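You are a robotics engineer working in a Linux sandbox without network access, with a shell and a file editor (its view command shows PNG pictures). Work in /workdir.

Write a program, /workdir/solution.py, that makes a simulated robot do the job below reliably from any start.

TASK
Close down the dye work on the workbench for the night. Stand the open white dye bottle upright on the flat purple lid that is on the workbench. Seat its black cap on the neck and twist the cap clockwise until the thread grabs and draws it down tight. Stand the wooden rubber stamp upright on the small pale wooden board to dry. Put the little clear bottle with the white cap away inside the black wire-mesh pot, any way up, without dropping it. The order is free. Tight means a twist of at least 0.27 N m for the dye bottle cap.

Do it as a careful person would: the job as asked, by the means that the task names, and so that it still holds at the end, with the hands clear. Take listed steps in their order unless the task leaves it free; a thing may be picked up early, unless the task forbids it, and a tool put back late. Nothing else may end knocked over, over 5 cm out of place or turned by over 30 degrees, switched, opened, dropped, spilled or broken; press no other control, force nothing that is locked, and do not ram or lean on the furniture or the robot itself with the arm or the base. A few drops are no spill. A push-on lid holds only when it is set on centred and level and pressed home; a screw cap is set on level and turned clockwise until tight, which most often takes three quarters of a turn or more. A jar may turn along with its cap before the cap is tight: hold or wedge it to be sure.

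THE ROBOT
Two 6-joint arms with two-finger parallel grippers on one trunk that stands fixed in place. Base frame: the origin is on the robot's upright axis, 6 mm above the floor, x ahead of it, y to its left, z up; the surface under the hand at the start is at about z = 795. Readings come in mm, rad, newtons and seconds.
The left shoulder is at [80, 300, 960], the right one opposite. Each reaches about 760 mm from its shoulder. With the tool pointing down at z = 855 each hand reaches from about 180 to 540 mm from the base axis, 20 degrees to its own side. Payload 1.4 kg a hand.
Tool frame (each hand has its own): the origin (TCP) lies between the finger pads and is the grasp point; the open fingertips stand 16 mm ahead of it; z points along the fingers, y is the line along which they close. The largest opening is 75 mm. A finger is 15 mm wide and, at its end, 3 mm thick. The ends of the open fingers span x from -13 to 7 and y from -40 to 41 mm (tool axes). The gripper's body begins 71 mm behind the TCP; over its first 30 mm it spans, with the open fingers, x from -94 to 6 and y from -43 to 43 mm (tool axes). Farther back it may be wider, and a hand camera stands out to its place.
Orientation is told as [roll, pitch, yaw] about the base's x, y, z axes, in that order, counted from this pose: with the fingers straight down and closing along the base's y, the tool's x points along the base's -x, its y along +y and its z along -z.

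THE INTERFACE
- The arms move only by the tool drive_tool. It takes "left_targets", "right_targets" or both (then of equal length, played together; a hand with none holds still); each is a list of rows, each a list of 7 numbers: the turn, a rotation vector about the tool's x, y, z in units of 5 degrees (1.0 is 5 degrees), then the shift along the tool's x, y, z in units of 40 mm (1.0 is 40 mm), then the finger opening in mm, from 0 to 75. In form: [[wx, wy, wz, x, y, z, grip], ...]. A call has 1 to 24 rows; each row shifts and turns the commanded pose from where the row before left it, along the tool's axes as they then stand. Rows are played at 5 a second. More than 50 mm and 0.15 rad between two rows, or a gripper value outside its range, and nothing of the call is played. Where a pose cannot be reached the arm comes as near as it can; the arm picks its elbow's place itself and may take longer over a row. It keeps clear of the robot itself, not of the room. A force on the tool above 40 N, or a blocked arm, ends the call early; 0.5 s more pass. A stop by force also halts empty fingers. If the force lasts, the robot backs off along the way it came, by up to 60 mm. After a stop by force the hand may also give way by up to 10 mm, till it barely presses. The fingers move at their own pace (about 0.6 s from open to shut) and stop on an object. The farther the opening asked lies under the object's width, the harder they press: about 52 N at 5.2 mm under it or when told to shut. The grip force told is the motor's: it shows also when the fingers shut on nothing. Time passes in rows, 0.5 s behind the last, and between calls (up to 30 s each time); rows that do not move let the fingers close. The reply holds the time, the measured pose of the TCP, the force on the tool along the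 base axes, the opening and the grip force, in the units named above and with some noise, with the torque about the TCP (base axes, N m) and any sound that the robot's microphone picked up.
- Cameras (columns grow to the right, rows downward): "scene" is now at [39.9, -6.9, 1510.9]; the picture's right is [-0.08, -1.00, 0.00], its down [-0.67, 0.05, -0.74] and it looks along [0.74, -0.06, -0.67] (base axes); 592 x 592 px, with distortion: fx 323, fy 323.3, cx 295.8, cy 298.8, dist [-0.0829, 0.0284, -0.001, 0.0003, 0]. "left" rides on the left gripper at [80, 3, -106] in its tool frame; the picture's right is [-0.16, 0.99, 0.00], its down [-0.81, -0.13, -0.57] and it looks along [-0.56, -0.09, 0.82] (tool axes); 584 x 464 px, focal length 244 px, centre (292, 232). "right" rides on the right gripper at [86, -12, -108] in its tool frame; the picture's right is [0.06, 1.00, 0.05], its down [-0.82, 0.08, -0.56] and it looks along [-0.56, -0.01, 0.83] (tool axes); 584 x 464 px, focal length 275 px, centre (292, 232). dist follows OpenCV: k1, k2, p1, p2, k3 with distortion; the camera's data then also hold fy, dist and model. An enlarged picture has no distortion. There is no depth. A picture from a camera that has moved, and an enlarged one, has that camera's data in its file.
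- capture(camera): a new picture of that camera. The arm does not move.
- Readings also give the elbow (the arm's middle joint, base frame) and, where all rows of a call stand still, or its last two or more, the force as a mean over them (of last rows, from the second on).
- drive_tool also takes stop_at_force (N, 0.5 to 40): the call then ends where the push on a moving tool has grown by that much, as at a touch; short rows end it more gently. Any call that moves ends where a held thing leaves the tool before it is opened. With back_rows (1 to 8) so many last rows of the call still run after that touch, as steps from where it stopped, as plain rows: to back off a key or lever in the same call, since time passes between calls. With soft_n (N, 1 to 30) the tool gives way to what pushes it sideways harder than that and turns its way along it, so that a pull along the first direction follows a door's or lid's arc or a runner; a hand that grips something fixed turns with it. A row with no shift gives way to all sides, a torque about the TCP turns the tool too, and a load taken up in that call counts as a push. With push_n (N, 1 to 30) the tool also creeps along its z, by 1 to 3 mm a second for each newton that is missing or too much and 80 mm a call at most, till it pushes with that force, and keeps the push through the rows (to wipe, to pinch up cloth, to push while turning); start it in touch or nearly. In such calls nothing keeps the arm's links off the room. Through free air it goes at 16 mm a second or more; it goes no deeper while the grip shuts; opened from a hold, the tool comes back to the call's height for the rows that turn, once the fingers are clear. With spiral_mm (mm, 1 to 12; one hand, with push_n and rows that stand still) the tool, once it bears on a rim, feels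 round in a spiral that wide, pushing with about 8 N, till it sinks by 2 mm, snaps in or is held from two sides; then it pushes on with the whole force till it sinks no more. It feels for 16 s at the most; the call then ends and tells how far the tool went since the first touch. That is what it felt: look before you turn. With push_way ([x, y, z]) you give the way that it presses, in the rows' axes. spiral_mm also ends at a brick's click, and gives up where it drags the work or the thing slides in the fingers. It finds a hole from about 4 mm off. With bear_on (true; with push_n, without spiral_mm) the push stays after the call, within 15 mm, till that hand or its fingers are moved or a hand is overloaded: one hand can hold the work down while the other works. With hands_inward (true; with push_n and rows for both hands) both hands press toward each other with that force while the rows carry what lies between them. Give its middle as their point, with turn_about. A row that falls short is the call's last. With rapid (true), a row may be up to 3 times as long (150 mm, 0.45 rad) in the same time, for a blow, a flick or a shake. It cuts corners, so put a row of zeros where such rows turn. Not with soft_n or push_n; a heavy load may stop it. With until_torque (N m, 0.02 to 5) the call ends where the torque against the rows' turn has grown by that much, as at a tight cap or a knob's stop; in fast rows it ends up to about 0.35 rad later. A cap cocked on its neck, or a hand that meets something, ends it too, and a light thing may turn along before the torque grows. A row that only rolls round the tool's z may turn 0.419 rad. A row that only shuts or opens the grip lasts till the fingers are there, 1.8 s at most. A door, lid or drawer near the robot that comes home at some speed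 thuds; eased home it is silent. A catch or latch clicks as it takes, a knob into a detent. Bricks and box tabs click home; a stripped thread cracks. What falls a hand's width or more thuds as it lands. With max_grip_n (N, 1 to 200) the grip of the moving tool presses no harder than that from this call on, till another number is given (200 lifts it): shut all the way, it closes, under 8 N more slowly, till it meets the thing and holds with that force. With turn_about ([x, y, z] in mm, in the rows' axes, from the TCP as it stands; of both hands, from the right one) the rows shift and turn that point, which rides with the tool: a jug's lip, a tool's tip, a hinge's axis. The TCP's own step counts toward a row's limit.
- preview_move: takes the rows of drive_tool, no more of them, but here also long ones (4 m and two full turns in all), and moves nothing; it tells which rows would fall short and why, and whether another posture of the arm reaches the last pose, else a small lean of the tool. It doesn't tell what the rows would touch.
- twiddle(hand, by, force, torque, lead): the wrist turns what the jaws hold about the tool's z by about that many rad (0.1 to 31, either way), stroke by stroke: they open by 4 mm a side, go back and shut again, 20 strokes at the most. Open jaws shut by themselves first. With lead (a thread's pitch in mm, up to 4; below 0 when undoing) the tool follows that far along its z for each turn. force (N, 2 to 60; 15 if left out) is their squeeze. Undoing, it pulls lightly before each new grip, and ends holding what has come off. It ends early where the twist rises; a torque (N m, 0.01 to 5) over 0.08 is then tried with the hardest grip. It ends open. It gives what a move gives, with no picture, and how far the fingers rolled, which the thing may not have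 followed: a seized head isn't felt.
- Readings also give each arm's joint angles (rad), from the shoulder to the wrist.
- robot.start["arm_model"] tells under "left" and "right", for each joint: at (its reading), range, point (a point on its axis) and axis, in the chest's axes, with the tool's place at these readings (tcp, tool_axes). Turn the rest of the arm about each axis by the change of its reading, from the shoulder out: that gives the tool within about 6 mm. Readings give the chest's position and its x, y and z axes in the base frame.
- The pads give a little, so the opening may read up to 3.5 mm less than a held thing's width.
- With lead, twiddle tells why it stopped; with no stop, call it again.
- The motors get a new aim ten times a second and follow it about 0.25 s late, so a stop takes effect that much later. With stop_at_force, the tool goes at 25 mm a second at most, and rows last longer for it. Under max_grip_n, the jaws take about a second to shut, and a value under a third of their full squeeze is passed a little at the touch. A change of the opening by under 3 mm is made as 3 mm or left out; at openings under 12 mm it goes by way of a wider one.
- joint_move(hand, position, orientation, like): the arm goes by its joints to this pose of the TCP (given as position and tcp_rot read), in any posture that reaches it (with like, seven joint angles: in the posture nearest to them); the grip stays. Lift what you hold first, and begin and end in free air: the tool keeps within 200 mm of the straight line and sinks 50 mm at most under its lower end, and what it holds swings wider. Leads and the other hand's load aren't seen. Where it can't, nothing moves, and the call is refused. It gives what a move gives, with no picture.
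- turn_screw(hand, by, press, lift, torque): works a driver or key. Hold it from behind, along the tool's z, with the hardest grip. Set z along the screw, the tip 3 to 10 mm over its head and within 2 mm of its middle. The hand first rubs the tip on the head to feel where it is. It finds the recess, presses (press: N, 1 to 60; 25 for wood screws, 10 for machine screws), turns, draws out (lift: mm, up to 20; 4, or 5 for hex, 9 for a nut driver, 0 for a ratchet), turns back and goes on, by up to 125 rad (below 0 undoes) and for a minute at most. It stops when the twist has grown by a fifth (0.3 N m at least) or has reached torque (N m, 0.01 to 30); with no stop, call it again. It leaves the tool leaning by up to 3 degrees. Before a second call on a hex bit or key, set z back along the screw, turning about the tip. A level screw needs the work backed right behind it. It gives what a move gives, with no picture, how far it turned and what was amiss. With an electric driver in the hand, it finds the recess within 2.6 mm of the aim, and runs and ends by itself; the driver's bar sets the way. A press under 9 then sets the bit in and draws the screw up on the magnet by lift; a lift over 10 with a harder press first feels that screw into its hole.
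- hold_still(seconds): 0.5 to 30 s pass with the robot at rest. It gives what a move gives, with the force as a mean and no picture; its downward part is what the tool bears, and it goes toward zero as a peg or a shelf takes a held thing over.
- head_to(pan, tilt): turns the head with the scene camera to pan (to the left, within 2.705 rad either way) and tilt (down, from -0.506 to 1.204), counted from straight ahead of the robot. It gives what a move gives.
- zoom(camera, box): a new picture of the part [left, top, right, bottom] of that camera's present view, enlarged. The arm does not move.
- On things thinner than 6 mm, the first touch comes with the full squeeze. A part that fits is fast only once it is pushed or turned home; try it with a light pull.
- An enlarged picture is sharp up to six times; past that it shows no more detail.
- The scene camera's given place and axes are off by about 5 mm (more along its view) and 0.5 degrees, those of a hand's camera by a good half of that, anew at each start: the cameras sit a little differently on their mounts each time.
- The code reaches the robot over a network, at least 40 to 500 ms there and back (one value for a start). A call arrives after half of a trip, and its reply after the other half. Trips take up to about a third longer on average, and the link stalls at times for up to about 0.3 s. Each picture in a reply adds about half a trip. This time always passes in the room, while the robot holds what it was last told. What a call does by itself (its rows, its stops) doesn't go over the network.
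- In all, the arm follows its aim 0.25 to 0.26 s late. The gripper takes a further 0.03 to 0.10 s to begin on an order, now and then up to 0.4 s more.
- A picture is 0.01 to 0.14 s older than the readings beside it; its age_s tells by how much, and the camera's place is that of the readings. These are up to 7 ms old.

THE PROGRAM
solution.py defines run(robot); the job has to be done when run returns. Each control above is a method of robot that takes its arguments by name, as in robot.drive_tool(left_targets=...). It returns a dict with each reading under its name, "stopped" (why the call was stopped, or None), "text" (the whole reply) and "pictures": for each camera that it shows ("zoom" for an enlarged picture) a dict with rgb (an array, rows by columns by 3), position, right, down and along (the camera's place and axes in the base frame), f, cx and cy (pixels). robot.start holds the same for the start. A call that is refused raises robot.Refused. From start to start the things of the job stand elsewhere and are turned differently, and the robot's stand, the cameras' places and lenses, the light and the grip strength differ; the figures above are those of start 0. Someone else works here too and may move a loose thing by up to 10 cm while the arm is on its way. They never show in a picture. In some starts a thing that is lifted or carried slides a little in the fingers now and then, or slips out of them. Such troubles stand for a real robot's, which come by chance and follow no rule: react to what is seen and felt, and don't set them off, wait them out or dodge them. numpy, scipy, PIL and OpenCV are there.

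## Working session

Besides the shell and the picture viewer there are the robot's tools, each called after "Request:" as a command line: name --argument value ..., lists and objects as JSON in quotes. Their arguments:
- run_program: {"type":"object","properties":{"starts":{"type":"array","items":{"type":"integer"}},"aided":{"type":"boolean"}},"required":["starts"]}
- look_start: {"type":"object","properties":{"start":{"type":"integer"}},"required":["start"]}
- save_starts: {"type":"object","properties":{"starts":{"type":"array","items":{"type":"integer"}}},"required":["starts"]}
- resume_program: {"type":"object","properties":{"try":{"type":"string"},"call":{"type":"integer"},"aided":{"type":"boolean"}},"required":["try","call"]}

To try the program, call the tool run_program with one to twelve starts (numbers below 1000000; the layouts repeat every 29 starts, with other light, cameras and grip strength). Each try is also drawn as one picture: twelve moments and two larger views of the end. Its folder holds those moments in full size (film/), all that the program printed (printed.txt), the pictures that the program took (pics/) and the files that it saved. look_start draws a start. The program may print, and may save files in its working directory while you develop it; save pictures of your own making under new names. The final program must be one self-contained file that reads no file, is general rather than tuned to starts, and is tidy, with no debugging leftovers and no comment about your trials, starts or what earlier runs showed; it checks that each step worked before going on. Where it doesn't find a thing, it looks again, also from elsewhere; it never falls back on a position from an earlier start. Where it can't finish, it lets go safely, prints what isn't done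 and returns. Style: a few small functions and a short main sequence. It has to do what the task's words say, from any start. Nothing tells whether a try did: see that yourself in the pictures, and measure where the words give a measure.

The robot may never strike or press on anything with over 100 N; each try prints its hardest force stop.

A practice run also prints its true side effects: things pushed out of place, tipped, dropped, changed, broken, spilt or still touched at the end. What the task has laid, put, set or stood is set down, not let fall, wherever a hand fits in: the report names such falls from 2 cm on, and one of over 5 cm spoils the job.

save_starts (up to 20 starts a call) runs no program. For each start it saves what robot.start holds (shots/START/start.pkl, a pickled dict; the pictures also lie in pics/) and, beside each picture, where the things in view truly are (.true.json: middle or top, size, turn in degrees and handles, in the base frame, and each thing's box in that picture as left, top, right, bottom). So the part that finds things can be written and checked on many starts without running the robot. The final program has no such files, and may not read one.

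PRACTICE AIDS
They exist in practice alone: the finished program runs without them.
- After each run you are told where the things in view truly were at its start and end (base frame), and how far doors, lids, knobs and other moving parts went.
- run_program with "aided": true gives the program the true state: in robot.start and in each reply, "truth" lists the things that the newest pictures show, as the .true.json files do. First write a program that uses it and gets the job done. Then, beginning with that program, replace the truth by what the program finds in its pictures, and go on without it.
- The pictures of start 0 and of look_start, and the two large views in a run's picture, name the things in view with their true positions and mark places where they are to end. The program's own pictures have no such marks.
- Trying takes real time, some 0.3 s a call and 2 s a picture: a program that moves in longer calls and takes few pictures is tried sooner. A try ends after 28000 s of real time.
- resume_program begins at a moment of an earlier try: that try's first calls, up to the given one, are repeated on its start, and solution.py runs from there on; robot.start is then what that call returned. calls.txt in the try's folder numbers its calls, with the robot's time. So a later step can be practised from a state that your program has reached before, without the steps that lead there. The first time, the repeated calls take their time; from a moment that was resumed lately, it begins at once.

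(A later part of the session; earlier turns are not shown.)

```bash
cd /workdir && sed -n 1,420p solution.py
```

```text
"""Closes down the dye work: stamp on the board, dye bottle capped and on the lid, clear bottle in the pot.

The head camera finds the things by colour and outline, and checks the bench anew after each step. The arms' readings
are off by more than a grasp allows, so each hand takes its bearings with its own camera as it closes in.
"""
from collections import Counter, namedtuple
from contextlib import suppress
from copy import copy

import cv2
import numpy as np
from scipy.spatial.transform import Rotation

rad = np.radians
UP = np.array([0.0, 0.0, 1.0])


# ------------------------------------------------------------------ geometry
# Poses are 4 x 4 matrices, lengths are mm and angles rad.

def pose(place=(0, 0, 0), turn=(0, 0, 0)):
    """The pose at a place, turned by a rotation vector."""
    result = np.eye(4)
    result[:3, :3] = Rotation.from_rotvec(turn).as_matrix()
    result[:3, 3] = place
    return result


def moved(by, points):
    return np.asarray(points, float) @ by[:3, :3].T + by[:3, 3]


def about(point, turn):
    """The motion that turns about a point."""
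    return pose(point, turn) @ pose(-np.asarray(point, float))


def turn_of(motion):
    return Rotation.from_matrix(motion[:3, :3]).as_rotvec()


def unit(vectors):
    return vectors / (np.linalg.norm(vectors, axis=-1, keepdims=True) + 1e-9)


def heading(angle):
    return np.stack([np.cos(angle), np.sin(angle), np.zeros_like(angle)], -1)


def bearing(vector):
    return np.arctan2(vector[1], vector[0])


def grid(*spans):
    return np.stack(np.meshgrid(*spans, indexing="ij"), -1).reshape(-1, len(spans))


inv = np.linalg.inv
norm = np.linalg.norm


# -------------------------------------------------------------------- shapes

class Solid:
    """A profile of (height, radius) points swept round a point or a rectangle.

    lines: the heights at which a crease or a printed line runs round it.
    """

    def __init__(self, profile, half_sides=(0, 0), lines=(), step=3):
        levels = [np.array(profile[:1], float)]
        for a, b in zip(profile, profile[1:]):
            levels.append(np.linspace(a, b, int(abs(b[0] - a[0]) / step) + 2)[1:])
        height, radius = np.vstack(levels).T
        spine, self.outward = self.section(half_sides, radius.max())
        self.points = spine + radius[:, None, None] * self.outward + height[:, None, None] * UP
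        self.middles = (self.points[1:] + self.points[:-1]) / 2
        self.normals = unit(np.diff(height)[:, None, None] * self.outward - np.diff(radius)[:, None, None] * UP)
        self.lined = np.isin(height[1:-1], lines)[:, None]

    @staticmethod
    def section(half_sides, radius):
        corners = np.array([[1, 1, 0], [-1, 1, 0], [-1, -1, 0], [1, -1, 0], [1, 1, 0]]) * [*half_sides, 0]
        spine, angles = [], []
        for k in range(4):
            arc = np.linspace(k, k + 1, int(radius * 0.6) + 1, endpoint=False)
            side = np.linspace(corners[k], corners[k + 1], int(norm(corners[k + 1] - corners[k]) / 4))
            spine += [corners[k]] * len(arc) + list(side)
            angles += list(arc) + [k + 1] * len(side)
        return np.array(spine), heading(np.array(angles) * np.pi / 2)

    def edges(self, eye):
        """Points of the outline and the lines that the eye sees, and the directions across them."""
        facing = np.sum(self.normals * (eye - self.middles), -1)
        front = facing > 0
        ring = (front[1:] != front[:-1]) | (self.lined & front[1:])
        rims = self.points[1:-1]
        across_rims = np.cross(np.cross(UP, self.outward), eye - rims)
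        flank = front != np.roll(front, 1, 1)
        share = (np.abs(facing) / (np.abs(facing - np.roll(facing, 1, 1)) + 1e-9))[..., None]
        flanks, across_flanks = (a + share * (np.roll(a, 1, 1) - a) for a in (self.middles, self.normals))
        return np.vstack([rims[ring], flanks[flank]]), np.vstack([across_rims[ring], across_flanks[flank]])


Kind = namedtuple("Kind", "solids height radius half_sides", defaults=[(0, 0)])
NECK = [(102, 28), (109, 26.8), (116, 24.5), (122, 19), (126.5, 13.2), (142, 13.2), (142, 0)]
KINDS = {
    "dye": Kind([Solid([(0, 0), (0, 23.5), (1.4, 26.7), (4.6, 28.1), (25, 28.1), (78, 28.1), (91, 28.1), *NECK],
                       lines=(25, 78, 91, 126.5, 142))], 142, 28),
    "neck": Kind([Solid([(88, 28.1), (91, 28.1), *NECK], lines=(91, 126.5, 142), step=0.7)], 142, 28),
    "clear": Kind([Solid([(0, 0), (0, 16), (2, 21.5), (7, 23), (25, 23), (48, 21.6), (65, 21.6), (85, 23.3),
                          (112, 23.3), (120, 21.6), (126, 16.5), (131, 11.7), (139.5, 11.7), (139.5, 14.2),
                          (152, 14.2), (152, 0)], lines=(152,))], 152, 24),
    "cap": Kind([Solid([(0, 0), (0, 16.4), (13.8, 16.4), (14.6, 16), (15, 15.2), (15, 0)], lines=(14.6,))], 15, 17),
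    "pot": Kind([Solid([(0, 0), (0, 39), (8.5, 39.6), (8.5, 0)]), Solid([(30, 39.5), (80, 39.5)]),
                 Solid([(92.5, 38), (92.5, 40.3), (98, 40.3), (98, 38), (92.5, 38), (92.5, 40.3)])], 98, 41),
    "stamp": Kind([Solid([(5, 0), (5, 3), (15.5, 3), (15.5, 0)], (27.9, 12.3)),
                   Solid([(22, 8.5), (34, 7), (45, 10.3), (55, 14.7), (62, 15.8), (68, 14.8), (73, 11.4), (76.5, 7),
                          (78, 0)])], 78, 4, (28, 12)),
    "lid": Kind([Solid([(0, 0), (0, 6), (8, 6), (19, 3), (19, 0)], (52.8, 43), lines=(19,))], 20, 6, (53, 43)),
    "board": Kind([Solid([(0, 0), (0, 1), (8.8, 1), (8.8, 0)], (28.9, 53.9), lines=(8.8,))], 9, 1, (29, 54)),
}


def outline(name, at, eye):
    """The edge points of a thing at a pose, and the directions across them."""
    parts = [solid.edges(moved(inv(at), eye)) for solid in KINDS[name].solids]
    points, across = (np.vstack(part) for part in zip(*parts))
    return moved(at, points), across @ at[:3, :3].T


def skin(name, at):
    """Points all over a thing at a pose."""
    return moved(at, np.vstack([solid.points.reshape(-1, 3) for solid in KINDS[name].solids]))


# ------------------------------------------------------------------ pictures

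REACHES = (4, 4, 3, 3, 2, 2, 1.5, 1.5, 1.2, 1.2)


class View:
    """A picture with its camera, to which shapes are fitted."""

    def __init__(self, picture):
        self.rgb = picture["rgb"]
        self.eye = np.array(picture["position"], float)
        self.axes = np.array([picture["right"], picture["down"], picture["along"]], float)
        self.focal = picture["f"]
        self.centre = np.array([picture["cx"], picture["cy"]]) - 0.5
        self.shade = np.log(cv2.GaussianBlur(self.rgb.astype(np.float32), (0, 0), 0.8) + 25)
        slope_u, slope_v = (cv2.Scharr(self.shade, -1, *order, scale=1 / 32) for order in ((1, 0), (0, 1)))
        self.slopes = np.dstack([np.sum(slope_u ** 2 - slope_v ** 2, -1), np.sum(2 * slope_u * slope_v, -1),
                                 np.sum(slope_u ** 2 + slope_v ** 2, -1)])
        self.open = np.ones(self.rgb.shape[:2], np.float32)

    def reduced(self, times):
        """The same view with fewer pixels."""
        rgb, mask = (cv2.resize(image, None, fx=1 / times, fy=1 / times, interpolation=cv2.INTER_AREA)
                     for image in (self.rgb, self.open))
        (right, down, along), (cx, cy) = self.axes, (self.centre + 0.5) / times
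        camera = dict(position=self.eye, right=right, down=down, along=along, f=self.focal / times, cx=cx, cy=cy)
        view = View(dict(camera, rgb=rgb))
        view.open = cv2.erode(mask, np.ones((5, 5)))
        return view

    def pixels(self, points):
        seen = (np.asarray(points, float) - self.eye) @ self.axes.T
        return self.centre + self.focal * seen[..., :2] / np.maximum(seen[..., 2:], 1.0)

    def hide(self, points):
        """Leaves the part of the picture that these points span out of all fits."""
        hull = cv2.convexHull(np.clip(self.pixels(points), -5000, 5000).astype(np.int32))
        cv2.polylines(cv2.fillConvexPoly(self.open, hull, 0), [hull], True, 0, 6)

    def without(self, things):
        """A copy of the view in which these things are left out."""
        view = copy(self)
        view.open = self.open.copy()
        for thing in things.items():
            view.hide(skin(*thing))
        return view

    def share(self, mask, points):
        """The share of the points that lie in a mask."""
        return self.sample(mask, self.pixels(points)[None]).mean()

    def on_level(self, pixels, height):
        """Where the rays through the pixels meet a level plane."""
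        rays = (np.asarray(pixels) - self.centre) / self.focal @ self.axes[:2] + self.axes[2]
        return self.eye + rays * (height - self.eye[2]) / rays[..., 2:]

    @staticmethod
    def sample(image, pixels):
        return cv2.remap(image, np.clip(pixels, -9, 9999).astype(np.float32), None, cv2.INTER_LINEAR)

    def edge_strength(self, pixels, across):
        """How steeply the picture changes at the pixels, as far as it does so in the given directions."""
        double_cos, double_sin, power = np.moveaxis(self.sample(self.slopes, pixels), -1, 0)
        u, v = across[..., 0], across[..., 1]
        agreement = ((u * u - v * v) * double_cos + 2 * u * v * double_sin) / (power + 1e-9)
        return np.sqrt(power) * np.maximum(agreement, 0) ** 4 * self.sample(self.open, pixels)

    def outlines(self, things):
        points, across = (np.vstack(part) for part in zip(*(outline(*thing, self.eye) for thing in things.items())))
        return points, unit(across @ self.axes[:2].T)

    def match(self, things, shifts):
        """For each shift of the things, the share of their outline that lies on edges."""
        points, across = self.outlines(things)
        pixels = self.pixels(points + shifts[:, None])
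        strength = self.edge_strength(pixels, across)
        seen = self.sample(self.open, pixels).sum(1)
        return np.sum(strength / (strength + 0.03), 1) / np.maximum(seen, 0.5 * len(points))

    def fit(self, things, pivot, play, reaches=REACHES):
        """The motion that lays the things' outlines on the picture's edges.

        play: how far it is expected to turn about the pivot and to shift, along the base axes.
        reaches: within how many pixels edges are sought, round by round.
        """
        state = np.zeros(6)
        for reach in reaches:
            motion = pose(state[3:]) @ about(pivot, state[:3])
            points, across = self.outlines({name: motion @ at for name, at in things.items()})
            pixels = self.pixels(points)
            steps = np.arange(-3 * reach, 3 * reach + 0.1, 0.5)
            strength = self.edge_strength(pixels[:, None] + steps[:, None] * across[:, None], across[:, None])
            left, middle, right = strength[:, :-2], strength[:, 1:-1], strength[:, 2:]
            peaks = steps[1:-1] + 0.25 * (right - left) / np.maximum(2 * middle - left - right, 1e-9)
            odds = (middle > left) * (middle >= right) * middle ** 2 / (middle ** 2 + 0.04 ** 2)
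            odds = odds * np.exp(-0.5 * (steps[1:-1] / reach) ** 2)
            miss = np.sum(odds * peaks, 1) / (odds.sum(1) + 1e-9)
            weight = odds.sum(1) / (odds.sum(1) + 0.3) / (2 * reach) ** 2
            nudges = [np.cross(axis, points - pivot - state[3:]) for axis in np.eye(3)] + list(np.eye(3))
            effect = np.stack([np.sum((self.pixels(points + 1e-3 * n) - pixels) * across, 1) for n in nudges], 1)
            effect *= 1e3 * play
            wanted = miss + effect @ (state / play)
            state = play * np.linalg.solve(effect.T * weight @ effect + np.eye(6), effect.T @ (weight * wanted))
        return pose(state[3:]) @ about(pivot, state[:3])


# -------------------------------------------------------------------- survey

def disc(radius, height, rim=False):
    ring = heading(np.arange(24) * np.pi / 12) * radius
    return (ring if rim else np.vstack([ring, ring[::2] * 0.6, ring[::6] * 0.2])) + height * UP


# Each thing's colour, the points that show it from above, and the turn after which it looks the same.
BADGES = {"dye": ("white", disc(18, 108), 0), "clear": ("white", disc(11, 151), 0), "cap": ("dark", disc(13, 10), 0),
          "pot": ("dark", disc(39, 95, rim=True), 0), "stamp": ("orange", disc(12, 60), np.pi),
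          "lid": ("purple", disc(40, 19), np.pi), "board": ("pale", disc(25, 9), np.pi)}
STANDING = np.array([1e-4, 1e-4, 0.1, 12, 12, 12])
STILL = np.zeros((1, 3))


def top_view(tiles, level):
    """Joins pictures of the head camera into one that looks straight down, 1 px a mm at that level."""
    eye, ahead = tiles[0].eye, heading(bearing(tiles[0].axes[2]))
    camera = dict(position=eye, right=np.cross(ahead, UP), down=-ahead, along=-UP, f=eye[2] - level, cx=750, cy=1150)
    rgb, filled = np.zeros((860, 1500, 3)), np.zeros((860, 1500), bool)
    points = View(dict(camera, rgb=rgb[:9, :9])).on_level(np.indices(filled.shape)[::-1].transpose(1, 2, 0), level)
    for tile in tiles:
        pixels = tile.pixels(points)
        part, inside = tile.sample(tile.rgb, pixels), tile.sample(tile.open, pixels) > 0.999
        shared = inside & filled
        rgb[inside] = part[inside] * (rgb[shared].sum(0) + 1) / (part[shared].sum(0) + 1)
        filled |= inside
    view = View(dict(camera, rgb=rgb))
    view.open = cv2.erode(filled.astype(np.float32), np.ones((7, 7)))
    return view


def colours(view):
    """Masks of the colours in a top view, judged against the bench's wood."""
    shade = view.shade[view.open > 0]
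    warmth = shade[:, 0] - shade[:, 2]
    low, high = np.percentile(warmth, [50, 90])
    red, green, blue = np.moveaxis(view.shade - np.median(shade[(warmth > low) & (warmth < high)], 0), -1, 0)
    light, cool, tint = (red + green + blue) / 3, blue - red, green - (red + blue) / 2
    masks = {"white": (light > 0.15) & (cool > 0.08), "dark": (light < -0.3) & (cool > 0.05), "purple": tint < -0.25,
             "orange": (light > -0.3) & (cool < -0.13), "pale": (light > 0.1) & (cool < 0.12) & (tint > -0.1),
             "wood": (light > -0.5) & (light < 0.2) & (np.abs(cool - 0.02) < 0.2) & (np.abs(tint) < 0.1)}
    return {name: mask * view.open for name, mask in masks.items()}


def best_fit(view, name, places, yaws, tries=4):
    """The best match and pose of an upright thing near one of the places."""
    cells = np.unique(np.floor(places[:, :2] / 50), axis=0, return_inverse=True)[1].ravel()
    starts = []
    for cell in np.unique(cells):
        group = places[cells == cell]
        middle = group.mean(0)
        scores = np.array([view.match({name: pose(middle, yaw * UP)}, group - middle) for yaw in yaws])
        turn, place = np.unravel_index(scores.argmax(), scores.shape)
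        starts.append((scores.max(), pose(group[place], yaws[turn] * UP)))
    starts.sort(key=lambda start: -start[0])
    fits = [view.fit({name: at}, at[:3, 3], STANDING) @ at for _, at in starts[:tries]]
    return max(((view.match({name: at}, STILL)[0], at) for at in fits), key=lambda fit: fit[0])


def search(view, masks, name, places):
    """The best match and pose of a thing among the places that show its colour."""
    colour, badge, period = BADGES[name]
    for points, share in ((badge[:24:6], 0.45), (badge, 0.7)):
        shown = [view.sample(masks[colour], view.pixels(part[:, None] + points)).mean(1)
                 for part in np.array_split(places, len(places) // 20000 + 1) if len(part)]
        places = places[np.concatenate(shown + [[]]) > share]
    if len(places):
        match, at = best_fit(view, name, places, np.arange(0, period + 0.01, rad(6)))
        if view.share(masks[colour], moved(at, badge)) > 0.55:
            return match, at
    return 0, None


def wood_rim(wood):
    """The corners of the bench's top in the picture, in clockwise order."""
    wood = cv2.morphologyEx(wood.astype(np.uint8), cv2.MORPH_OPEN, np.ones((15, 15)))
    top = max(cv2.findContours(wood, cv2.RETR_EXTERNAL, cv2.CHAIN_APPROX_SIMPLE)[0], key=cv2.contourArea)
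    return cv2.approxPolyDP(cv2.convexHull(top), 8, True)[:, 0]


# --------------------------------------------------------------------- hands
# A stance is [x, y, z, yaw, lean]: the fingers close level, head along yaw and lean out from straight down.

FINGERS_DOWN = np.diag([-1.0, 1.0, -1.0, 1.0])
OPEN = 75.0


class Setback(Exception):
    """A step did not go as it should."""


def stance(place, yaw=0.0, lean=0.0):
    return np.array([*place, yaw, lean], float)


def raised(stances, by):
    return stances + np.multiply.outer(by, stance(UP))


def backed(stances, by):
    """The stances drawn back along the fingers."""
    yaw, lean = stances[..., 3], stances[..., 4:]
    along = np.sin(lean) * heading(yaw) - np.cos(lean) * UP
    return np.concatenate([stances[..., :3] - by * along, stances[..., 3:]], -1)


def poses_of(stances):
    stances = np.atleast_2d(stances)
    poses = np.tile(np.eye(4), (len(stances), 1, 1))
    poses[:, :3, :3] = Rotation.from_euler("ZY", stances[:, 3:] * [1, -1]).as_matrix()
    poses[:, :3, 3] = stances[:, :3]
    return poses @ FINGERS_DOWN


def finger(opening, side):
    """Points on the edges of a finger, in the tool's axes."""
    tip = np.array([[6, 0, 16], [6, 3, 16], [-9, 0, 16], [-9, 3, 16]])
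    root = np.array([[6, 0, -64], [6, 26, -64], [-85, 0, -64], [-85, 26, -64]])
    return (np.linspace(tip, root, 5).reshape(-1, 3) + [0, opening / 2, 0]) * [1, side, 1]


PALM = grid(np.linspace(-94, 6, 5), np.linspace(-44, 44, 5), [-62, -97])
WRIST = np.vstack([grid([-15, -44], [-29, 0, 29], [-125, -155]), grid([0, -44], [-45, 0, 45], [-200, -240, -280])])


class Hand:
    """An arm with its gripper and camera. twist and shift take its read pose to its true one."""

    def __init__(self, robot, side):
        self.robot, self.side, self.reply = robot, side, robot.start
        axis, shoulder = np.array(robot.start["arm_model"][side]["point"][:2]) + robot.start["chest position"]
        self.base = np.array([*axis[:2], shoulder[2]])
        self.read = self.aim = self.reading()
        self.twist, self.shift = np.eye(4), np.zeros(3)
        self.grip, self.load, self.taken, self.failed = OPEN, {}, None, []
        self.mount = inv(self.read) @ self.camera_pose(robot.start["pictures"][side])
        self.focal = robot.start["pictures"][side]["f"]
        inward = -np.sign(self.base[1]) * rad(50)
        self.rest = stance(self.base + 270 * heading(inward) + 5 * UP, inward, rad(72))

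    def told(self, what):
        return np.array(self.reply[f"{self.side}_{what}"])

    def reading(self):
        return pose(self.told("position"), Rotation.from_euler("xyz", self.told("tcp_rot")).as_rotvec()) @ FINGERS_DOWN

    @staticmethod
    def camera_pose(picture):
        return np.vstack([np.column_stack([picture[k] for k in ("right", "down", "along", "position")]), [0, 0, 0, 1]])

    @property
    def at(self):
        return pose(self.shift) @ self.read @ self.twist

    @property
    def now(self):
        ahead = np.cross(self.at[:3, 1], UP)
        return stance(self.at[:3, 3], bearing(ahead), np.arctan2(self.at[:3, 2] @ ahead, -self.at[2, 2]))

    @property
    def lead(self):
        return self.aim[:3, 3] - self.read[:3, 3]

    def bears(self):
        """Whether the hand presses down on something harder than the joints' friction explains."""
        return self.told("contact_force")[2] > 10

    def correct(self, seen):
        """Takes note that the hand's camera saw the world displaced by that motion."""
        true = inv(seen) @ self.at
        self.twist = pose(turn=turn_of(inv(self.read) @ true))
        self.shift = true[:3, 3] - self.read[:3, 3]

    def view(self, close_to=None):
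        """A new picture of the hand's camera, with the gripper masked out: whole, or enlarged round a point."""
        if close_to is None:
            picture = self.robot.capture(camera=self.side)["pictures"][self.side]
```

```bash
cd /workdir && sed -n 420,830p solution.py
```

```text
            picture = self.robot.capture(camera=self.side)["pictures"][self.side]
        else:
            seen = moved(inv(self.at @ self.mount), close_to)
            middle = np.clip(self.focal * seen[:2] / seen[2], [-190, -150], [190, 150]) + [292, 232]
            box = (np.tile(middle, 2) + [-97, -77, 97, 77]).astype(int).tolist()
            picture = self.robot.zoom(camera=self.side, box=box)["pictures"]["zoom"]
        read = self.camera_pose(picture) @ inv(self.mount)
        self.read = pose(read[:3, 3], turn_of(read))
        view = View(dict(picture, **dict(zip(("right", "down", "along", "position"), (self.at @ self.mount)[:3].T))))
        for part in (*self.fingers(), PALM):
            view.hide(moved(self.at, part))
        return view

    def fingers(self):
        return [finger(self.told("opening"), side) for side in (1, -1)]

    def body(self):
        """Points on the rest of the hand, its camera, its line of sight and its load, in the tool's axes."""
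        camera = moved(self.mount, grid([-12, 12], [-12, 12], [-30, -5]))
        stalk, gaze = np.linspace(camera.mean(0), camera.mean(0) * [0, 0, 1], 5), np.outer([0.4, 0.65], camera.mean(0))
        return np.vstack([PALM, WRIST, camera, stalk, gaze, *(skin(*held)[::23] for held in self.load.items())])

    def bulk(self):
        """Sets of points that span the forearm, the hand and its load."""
        wrist = moved(self.at, np.vstack([PALM, WRIST[WRIST[:, 2] > -210]]))
        cube = grid(*[[-30, 30]] * 3)
        forearm = np.vstack([self.told("elbow") + cube, moved(self.at, [-44, 0, -170]) + cube])
        fingers = moved(self.at, np.vstack(self.fingers()))
        return [forearm, wrist, fingers, *(skin(name, self.at @ at) for name, at in self.load.items())]

    def joint_room(self, stances):
        """For each stance, roughly how many mm the arm has to spare before a joint's limit or the robot's body."""
        reads = pose(-self.shift - self.base) @ poses_of(stances) @ inv(self.twist)
        x, _, z, tcp = np.moveaxis(reads[:, :3], -1, 0)
        wrist = tcp - 44 * x - 166 * z
        out = unit(wrist * [1, 1, 0])
        across = np.cross(UP, out)
        pitch = np.arctan2(z[:, 2], np.sum(z * out, 1))
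        far, high = np.sum(wrist * out, 1) - 20 - 74 * np.cos(pitch), wrist[:, 2] - 74 * np.sin(pitch)
        span = np.hypot(far, high)
        forearm = np.arctan2(high, far) - np.arccos(np.clip((252 ** 2 + span ** 2 - 264 ** 2) / (504 * span), -1, 1))
        roll = np.arccos(np.clip(np.sum(unit(np.cross(across, z)) * x, 1), -1, 1))
        angles = [1.53 - np.abs(forearm - pitch - 0.24), 1.4 - np.abs(np.arcsin(np.sum(z * across, 1))), 2.05 - roll]
        camera = (reads @ self.mount)[:, :3, 3] * [1, np.sign(self.base[1]), 1]
        to_body = [norm(camera[:, :2], axis=1) - 88, np.max(camera - [142, 155, -95], 1)]
        return np.min([516 - span, span - 60, *to_body, *(200 * angle for angle in angles)], 0)

    def path(self, corners, pace=1.0):
        """Stances a row apart through the corners, on arcs round the arm's base."""
        polar = np.array([[np.hypot(*(s[:2] - self.base[:2])), bearing(s[:3] - self.base), *s[2:]] for s in corners])
        legs = []
        for a, b in zip(polar, polar[1:]):
            rows = max(norm((b - a)[:3] * [1, max(a[0], b[0]), 1]) / 36, norm((b - a)[3:]) / 0.11) / pace
            legs.append(np.linspace(a, b, int(rows) + 2)[1:])
        polar = np.vstack(legs)
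        return np.column_stack([self.base[:2] + polar[:, :1] * heading(polar[:, 1])[:, :2], polar[:, 2:]])

    def play(self, aims, **options):
        """Commands the read poses one after the other. Returns why the arm stopped short, if it did."""
        for first in range(0, len(aims), 24):
            rows, lead = [], inv(self.read) @ self.aim
            for aim in aims[first:first + 24]:
                step, self.aim = inv(self.aim) @ aim, aim
                rows.append([*(turn_of(step) / rad(5)).tolist(), *(step[:3, 3] / 40).tolist(), float(self.grip)])
            try:
                self.reply = self.robot.drive_tool(**{f"{self.side}_targets": rows}, **options)
            except self.robot.Refused as refusal:
                self.aim = self.read @ lead
                raise Setback(refusal) from refusal
            self.read = self.reading()
            if self.reply["stopped"]:
                self.aim = self.read
                return self.reply["stopped"]
            if "out of reach" in self.reply["text"]:
                self.aim = self.read @ lead
                return "out of reach" if norm((aims[-1] - self.aim)[:3, 3]) > 15 else None
        return None

    def move(self, *corners, pace=1.0, **options):
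        """Goes through the stances, with the command as far ahead as load and friction hold it now."""
        lead = inv(self.twist) @ inv(self.read) @ self.aim
        stances = np.vstack([self.now, self.path([self.now, *corners], pace), corners[-1]])
        return self.play(pose(-self.shift) @ poses_of(stances) @ lead, **options)

    def go(self, *corners, pace=1.0, within=np.inf):
        """Goes through the stances and makes up for the joints' lag till it is within so many mm of the last."""
        for _ in range(8):
            stopped = self.move(*corners, pace=pace)
            if stopped:
                raise Setback(f"the {self.side} arm was stopped: {stopped}")
            corners = corners[-1:]
            miss = inv(self.at) @ poses_of(corners)[0]
            held_back = self.bears() or norm(self.lead) > (60 if self.load else 16)
            if held_back or norm([*miss[:3, 3], *60 * turn_of(miss)]) < within:
                break

    def go_home(self):
        """Goes to the resting stance by the joints, in the posture that the arm had at first."""
        aim = poses_of(self.rest)[0]
        with suppress(self.robot.Refused):
            self.reply = self.robot.joint_move(hand=self.side, position=self.rest[:3].tolist(),
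                                               orientation=[0.0, -float(self.rest[4]), float(self.rest[3])],
                                               like=list(self.robot.start[f"{self.side}_joint angles"]))
            self.read, self.aim = self.reading(), aim

    def relax(self):
        """Takes the command back to where the hand is, so that it presses on nothing."""
        lead = inv(self.read) @ self.aim
        shares = np.linspace(1, 0, int(max(norm(lead[:3, 3]) / 10, norm(turn_of(lead)) / 0.05)) + 2)[1:]
        self.play([self.read @ pose(lead[:3, 3] * share, turn_of(lead) * share) for share in shares])

    def jaws(self, opening, force=200):
        self.grip = opening
        self.play([self.aim] * 4, max_grip_n=force)


# --------------------------------------------------------------------- bench

# The match above which a thing counts as seen. Things come before those that may stand on them.
SURE = {"lid": 0.58, "board": 0.54, "pot": 0.52, "stamp": 0.42, "dye": 0.42, "clear": 0.33, "cap": 0.62}
OPAQUE = {"dye", "stamp"}

# What each thing belongs on, how far above that one's foot, and how far off its middle it may be.
Goal = namedtuple("Goal", "onto height slack words")
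GOALS = {"stamp": Goal("board", 9, 16, "standing the stamp on the board"),
         "cap": Goal("dye", 131, 15, "screwing the cap tight on the dye bottle"),
         "dye": Goal("lid", 20, 20, "standing the dye bottle on the lid"),
         "clear": Goal("pot", 4, 40, "putting the clear bottle into the pot")}


class Bench:
    """The workbench and the poses of the things on it, as the head camera sees them."""

    def __init__(self, robot):
        self.robot, self.things, self.level = robot, {}, 795.0
        self.capped = self.tight = False
        self.focal = robot.start["pictures"]["scene"]["f"]
        robot.head_to(pan=float(robot.start["head pan, tilt"][0]), tilt=0.8)

    def zoom(self, column, row, half):
        box = np.clip([column - half, row - half, column + half, row + half], 0, 592).astype(int).tolist()
        return View(self.robot.zoom(camera="scene", box=box)["pictures"]["zoom"])

    def close_up(self, point):
        seen = self.head.axes @ (point - self.head.eye)
        return self.zoom(*np.clip(296 + self.focal * seen[:2] / seen[2], 60, 532), 60)

    def survey(self):
        """Finds all things anew with the head camera."""
        half = min(0.3 * self.focal, 104)
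        tiles = [self.zoom(296 + 1.8 * k * half, 296, half) for k in (0, -1, 1)]
        self.head, view = tiles[0], top_view(tiles, self.level)
        masks, before = colours(view), self.things
        self.things, self.capped = {}, self.tight
        if not before:
            self.find_top(view, masks)
        for name in self.missing():
            self.find(view, masks, name, before)

    def find_top(self, view, masks):
        """Finds the places on the bench within reach, its height and its front edge."""
        rim = wood_rim(masks["wood"])
        inside = cv2.fillConvexPoly(np.zeros_like(view.open), rim, 1)
        places = view.on_level(2.0 * np.argwhere(inside[::2, ::2])[:, ::-1], self.level)
        self.places = places[np.hypot(places[:, 0] - 60, np.abs(places[:, 1]) - 300) < 830]
        fits = {name: search(view, masks, name, self.places) for name in SURE}
        self.level = np.median([at[2, 3] for name, (match, at) in fits.items() if match > SURE[name]] or self.level)
        self.places[:, 2], corners = self.level, view.on_level(rim, self.level)
        sides = np.cross(np.roll(corners, -1, 0) - corners, UP)
        front = np.argmax(sides @ -view.axes[1])
        self.edge, self.inward = corners[front], unit(sides[front])

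    def find(self, view, masks, name, before=(), doubt=1.0):
        """Seeks a thing on the free places. Where it stood before, others may hide it by now, in part or wholly."""
        places = self.places.copy()
        places[:, 2] = self.ground(name, places)
        match, at = search(view, masks, name, places[self.gap_to_things(places, GOALS.get(name, ())[:1]) > 10])
        if name in before:
            last, view = before[name], view.without({each: before[each] for each in before.keys() & OPAQUE - {name}})
            if view.share(view.open, outline(name, last, view.eye)[0]) < 0.5:
                self.things[name] = last
            for span, credit in () if name in self.things else ((20, 0.03), (0, 0.08)):
                steps = np.arange(-span, span + 1, 2)
                again = best_fit(view, name, last[:3, 3] + grid(steps, steps, [0]), [bearing(last[:3, 0])])
                if again[0] > match - credit:
                    (match, at), doubt = again, 0.75
        if match > doubt * SURE[name]:
            middle = KINDS[name].height / 2 * UP
            at[:3, 3] = view.on_level(view.pixels(moved(at, middle)), self.ground(name, at[:3, 3]) + middle[2]) - middle
            self.things[name] = at
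        if self.in_place("cap"):
            self.capped = True
            del self.things["cap"]

    def missing(self):
        return [name for name in SURE if name not in self.things and not (name == "cap" and self.capped)]

    def ground(self, name, places):
        """The height at which a thing would stand at each place."""
        goal = GOALS.get(name)
        if not goal or goal.onto not in self.things:
            return self.level
        return np.where(self.gap_beside(goal.onto, places) < 0, self.place(goal.onto)[2] + goal.height, self.level)

    def place(self, name):
        if name not in self.things:
            raise Setback(f"the {name} is not to be seen")
        return self.things[name][:3, 3]

    def imagined(self, name, place):
        """The bench as it would be with a thing at another place."""
        bench = copy(self)
        bench.things = {**self.things, name: pose(place)}
        return bench

    def displaced(self, motion):
        return {name: motion @ at for name, at in self.things.items()}

    def in_place(self, name):
        onto, _, slack, _ = GOALS[name]
        return {name, onto} <= self.things.keys() and norm((self.place(name) - self.place(onto))[:2]) < slack

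    def depth(self, points):
        return (points - self.edge) @ self.inward

    def gap_to_top(self, points):
        return np.maximum(points[..., 2] - self.level, -self.depth(points))

    def gap_beside(self, name, points):
        beyond = np.abs(moved(inv(self.things[name]), points)[..., :2]) - KINDS[name].half_sides
        return norm(np.maximum(beyond, 0), axis=-1) - KINDS[name].radius

    def gap_to_things(self, points, but):
        gap = np.full(points.shape[:-1], np.inf)
        for name in self.things.keys() - but:
            above = points[..., 2] - self.place(name)[2] - KINDS[name].height
            gap = np.minimum(gap, np.maximum(self.gap_beside(name, points), above))
        return gap


# ------------------------------------------------------------------ planning

# Where a thing is gripped (height, and how far short of its axis), with what opening and force, and from which leans.
Grip = namedtuple("Grip", "height short openings force leans")
GRIPS = {"dye": Grip(85, 0, (49.5, 59.5), 35, (44, 71)), "clear": Grip(145, 0, (22, 32), 20, (32, 77)),
         "stamp": Grip(62, 0, (24.5, 35), 25, (32, 72)), "cap": Grip(18.5, 4, (28.6, 36), 30, (38, 54))}
HOVER = 90
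AWKWARD, HOPELESS = 30, 500


def strain(bench, hand, stances, but=()):
    """For each stance, a cost that soars as the hand nears a thing, the bench or the end of its reach."""
    poses, fingers = poses_of(stances), np.vstack(hand.fingers())
    points = np.vstack([fingers, hand.body()]) @ poses[:, :3, :3].transpose(0, 2, 1) + poses[:, None, :3, 3]
    gaps = [bench.gap_to_things(points, but).min(1) - 25, 2 * (hand.joint_room(stances) - 12),
            bench.gap_to_top(points[:, len(fingers):]).min(1) - (30 if hand.load else 12)]
    return np.exp(np.minimum(np.array(gaps) / -6, 30)).sum(0)


def plan_route(bench, hand, goal, but):
    """The corners of a short route that keeps clear of the things, and a load low over the bench."""
    def drawn_in(end, radius):
        out = (end[:3] - hand.base) * [1, 1, 0]
        return end - stance(unit(out) * max(norm(out) - radius, 0))

    def rated(route):
        way = hand.path([start, *route], 0.7)
        costs = strain(bench, hand, way, but) + 0.2
        for at in hand.load.values():
            feet = (poses_of(way) @ at)[:, :3, 3]
            costs += (feet[:, 2] - bench.level) / 50 + np.clip(35 - bench.depth(feet), 0, 60) / 10
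        return costs.sum(), route

    start, routes = hand.now, [[goal]]
    for lift, radius in grid([0, 40, 80, 130, 180], [800, 600, 500, 400, 300]):
        tops = [raised(end, max(start[2], goal[2]) + lift - end[2]) for end in (start, goal)]
        inner = [drawn_in(top, radius) for top in tops]
        routes += [[*inner, goal], [tops[0], *inner, goal], [*inner, tops[1], goal]]
    cost, route = min(map(rated, routes), key=lambda each: each[0])
    chance = np.random.default_rng(0)
    for _ in range(300 if cost > 12 else 0):
        corners = np.array(route if len(route) > 1 else np.linspace(start, goal, 5)[1:])
        corners[chance.integers(len(corners) - 1)] += chance.normal(0, [70, 70, 50, 0.3, 0]) * chance.random()
        cost, route = min((cost, route), rated(corners), key=lambda each: each[0])
    return route


def travel(bench, hand, goal, but=(), within=np.inf):
    """Goes to a stance; with a load slowly and in short legs, as the arm sags more the farther it reaches."""
    way = hand.path([hand.now, *plan_route(bench, hand, goal, but)], 0.5 if hand.load else 0.9)
    *legs, last = np.array_split(way, len(way) // 6 + 1 if hand.load else 1)
    for leg in legs:
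        hand.go(*leg)
    hand.go(*last, within=within)


def stances_round(bench, hand, place, name, but):
    """The stances from which a thing at that place may be gripped, by lean and yaw, and their costs."""
    grip = GRIPS[name]
    leans, turns = rad(np.arange(*grip.leans, 3)), rad(np.arange(-60, 61, 6))
    lean, turn = grid(leans, turns).T
    yaw = bearing(place - hand.base) + turn
    stances = np.column_stack([place + grip.height * UP - grip.short * heading(yaw), yaw, lean])
    passed = [raised(stances, 25), *(backed(stances, by) for by in np.linspace(0, HOVER, 4))]
    costs = np.max([strain(bench, hand, part, but) for part in passed], 0) + turn ** 2 + 2 * (lean - leans.mean()) ** 2
    for failed in hand.failed:
        costs[norm((stances - failed) * [1, 1, 1, 100, 100], axis=1) < 30] *= 5
    return stances.reshape(len(leans), -1, 5), costs.reshape(len(leans), -1)


Plan = namedtuple("Plan", "cost hand grasp release")


def plan_transfer(bench, hand, name, place, onto):
    """The best stances for that hand to take the thing and to stand it at the place."""
    grasps, grasp_costs = stances_round(bench, hand, bench.place(name), name, [name])
    releases, release_costs = stances_round(bench, hand, place, name, [name, onto] if onto == "pot" else [name])
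    if onto == "pot":
        above = raised(releases.reshape(-1, 5), KINDS[onto].height + 20)
        release_costs += strain(bench, hand, above).reshape(release_costs.shape)
    costs = grasp_costs[:, :, None] + release_costs[:, None]
    if onto == "board":
        wanted = bearing(bench.things[onto][:3, 1]) - bearing(bench.things[name][:3, 0])
        costs += 1.5 * np.sin(releases[:, None, :, 3] - grasps[:, :, None, 3] - wanted) ** 2
    lean, first, second = np.unravel_index(costs.argmin(), costs.shape)
    return Plan(costs.min(), hand, grasps[lean, first], releases[lean, second])


def best_transfer(bench, hands, name, place, onto=None):
    return min((plan_transfer(bench, hand, name, place, onto) for hand in hands), key=lambda plan: plan.cost)


HOLD_HEIGHT, STROKE = 38, rad(66)


def hold_stance(hand, place):
    return stance(place + HOLD_HEIGHT * UP, bearing(place - hand.base), rad(90))


def stroke_stances(holder, place, lean, height=150):
    """The stances through which the cap on a bottle at that place is turned in one stroke."""
    yaws = bearing(place - holder.base) + rad(42) + np.linspace(STROKE, 0, 7)
    return np.array([stance(place + height * UP - GRIPS["cap"].short * heading(yaw), yaw, lean) for yaw in yaws])


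def plan_capping(bench, left, right, place):
    """The cost of capping the dye bottle at that place, and the best stance to take the cap."""
    bench = bench.imagined("dye", place)
    strokes = np.array([stroke_stances(left, place, lean) for lean in rad(np.arange(*GRIPS["cap"].leans, 3))])
    grasps, costs = strokes[:, :1], np.zeros((len(strokes), 1))
    if not bench.capped:
        grasps, costs = stances_round(bench, right, bench.place("cap"), "cap", ["cap"])
    costs += [[strain(bench, right, [*stroke, *raised(stroke, 35)], ["dye"]).max()] for stroke in strokes]
    hold = hold_stance(left, place)
    costs += strain(bench, left, [hold, backed(hold, 60)], ["dye"]).sum()
    costs += np.exp((62 - bench.gap_to_things(place, ["dye"])) / 6) + np.exp((52 - bench.depth(place)) / 8)
    return costs.min(), grasps.reshape(-1, 5)[costs.argmin()]


def work_spot(bench, left, right):
    """A place by the front edge where one hand can hold the dye bottle low and the other turn the cap, and its cost."""
    def cost(place):
        return plan_capping(bench, left, right, place)[0] + norm(place - present) / 500

    present = bench.place("dye")
    places = bench.edge + grid([42, 56], np.arange(-1500, 1500, 20)) @ [bench.inward, np.cross(UP, bench.inward)]
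    best = min(places[np.argsort(np.abs(norm(places - left.base, axis=1) - 690))[:30]], key=cost)
    if bench.depth(present) < 80 and cost(present) < min(3 * cost(best) + 20, HOPELESS):
        best = present
    return best, cost(best)


def relay_spot(bench, hands, name):
    """A free place that both hands reach with ease."""
    places = bench.places[::7]
    reach = np.max([norm(places - hand.base, axis=1) for hand in hands], 0)
    gaps = [bench.gap_to_things(places, [name]) - 50, bench.depth(places) - 50]
    for tall in bench.things.keys() & {"dye", "pot", "clear"} - {name}:
        gaps.append((bench.gap_beside(tall, places) - 80) / 2)
    return places[np.argmin(reach / 25 + np.exp(np.array(gaps) / -8).sum(0))]


# ------------------------------------------------------------------- looking

MOUTH = KINDS["dye"].height * UP


def calibrate(bench, hand):
    """Finds how the hand truly lies from all the things in its camera's view. Returns whether they were seen."""
    hand.shift = np.zeros(3)
    view = hand.view()
    points, across = (part[::5] for part in view.outlines(bench.things))
    turns = rad(grid(np.arange(-10, 10, 0.5), np.arange(-8, 8, 0.5), np.arange(-7.5, 8, 1.5))) @ view.axes
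    turned = (points - view.eye) @ Rotation.from_rotvec(-turns).as_matrix() + view.eye
    strength = view.edge_strength(view.pixels(turned), across)
    seen = about(view.eye, turns[np.sum(strength / (strength + 0.03), 1).argmax()])
    for reaches in ((8, 8, 6, 6, 4, 4, 3, 3), (3, 2, 2, 1.5, 1.5, 1.2, 1.2)):
        seen = view.fit(bench.displaced(seen), hand.at[:3, 3], np.repeat([0.05, 8], 3), reaches) @ seen
    match = view.match(bench.displaced(seen), STILL)[0]
    if match > 0.4:
        hand.correct(seen)
    return match > 0.4


def overview(bench, hand):
    """Looks over the bench with a hand's camera, to calibrate the hand and to find any thing the head missed."""
    if not bench.things:
        raise Setback("none of the things is to be seen")
    middle = np.mean([at[:3, 3] for at in bench.things.values()], 0) - hand.base
    far, swing = norm(middle[:2]), np.clip(bearing(middle), *sorted([hand.rest[3], -2 * hand.rest[3]]))
    lean = rad(np.clip(far / 17, 20, 35))
```

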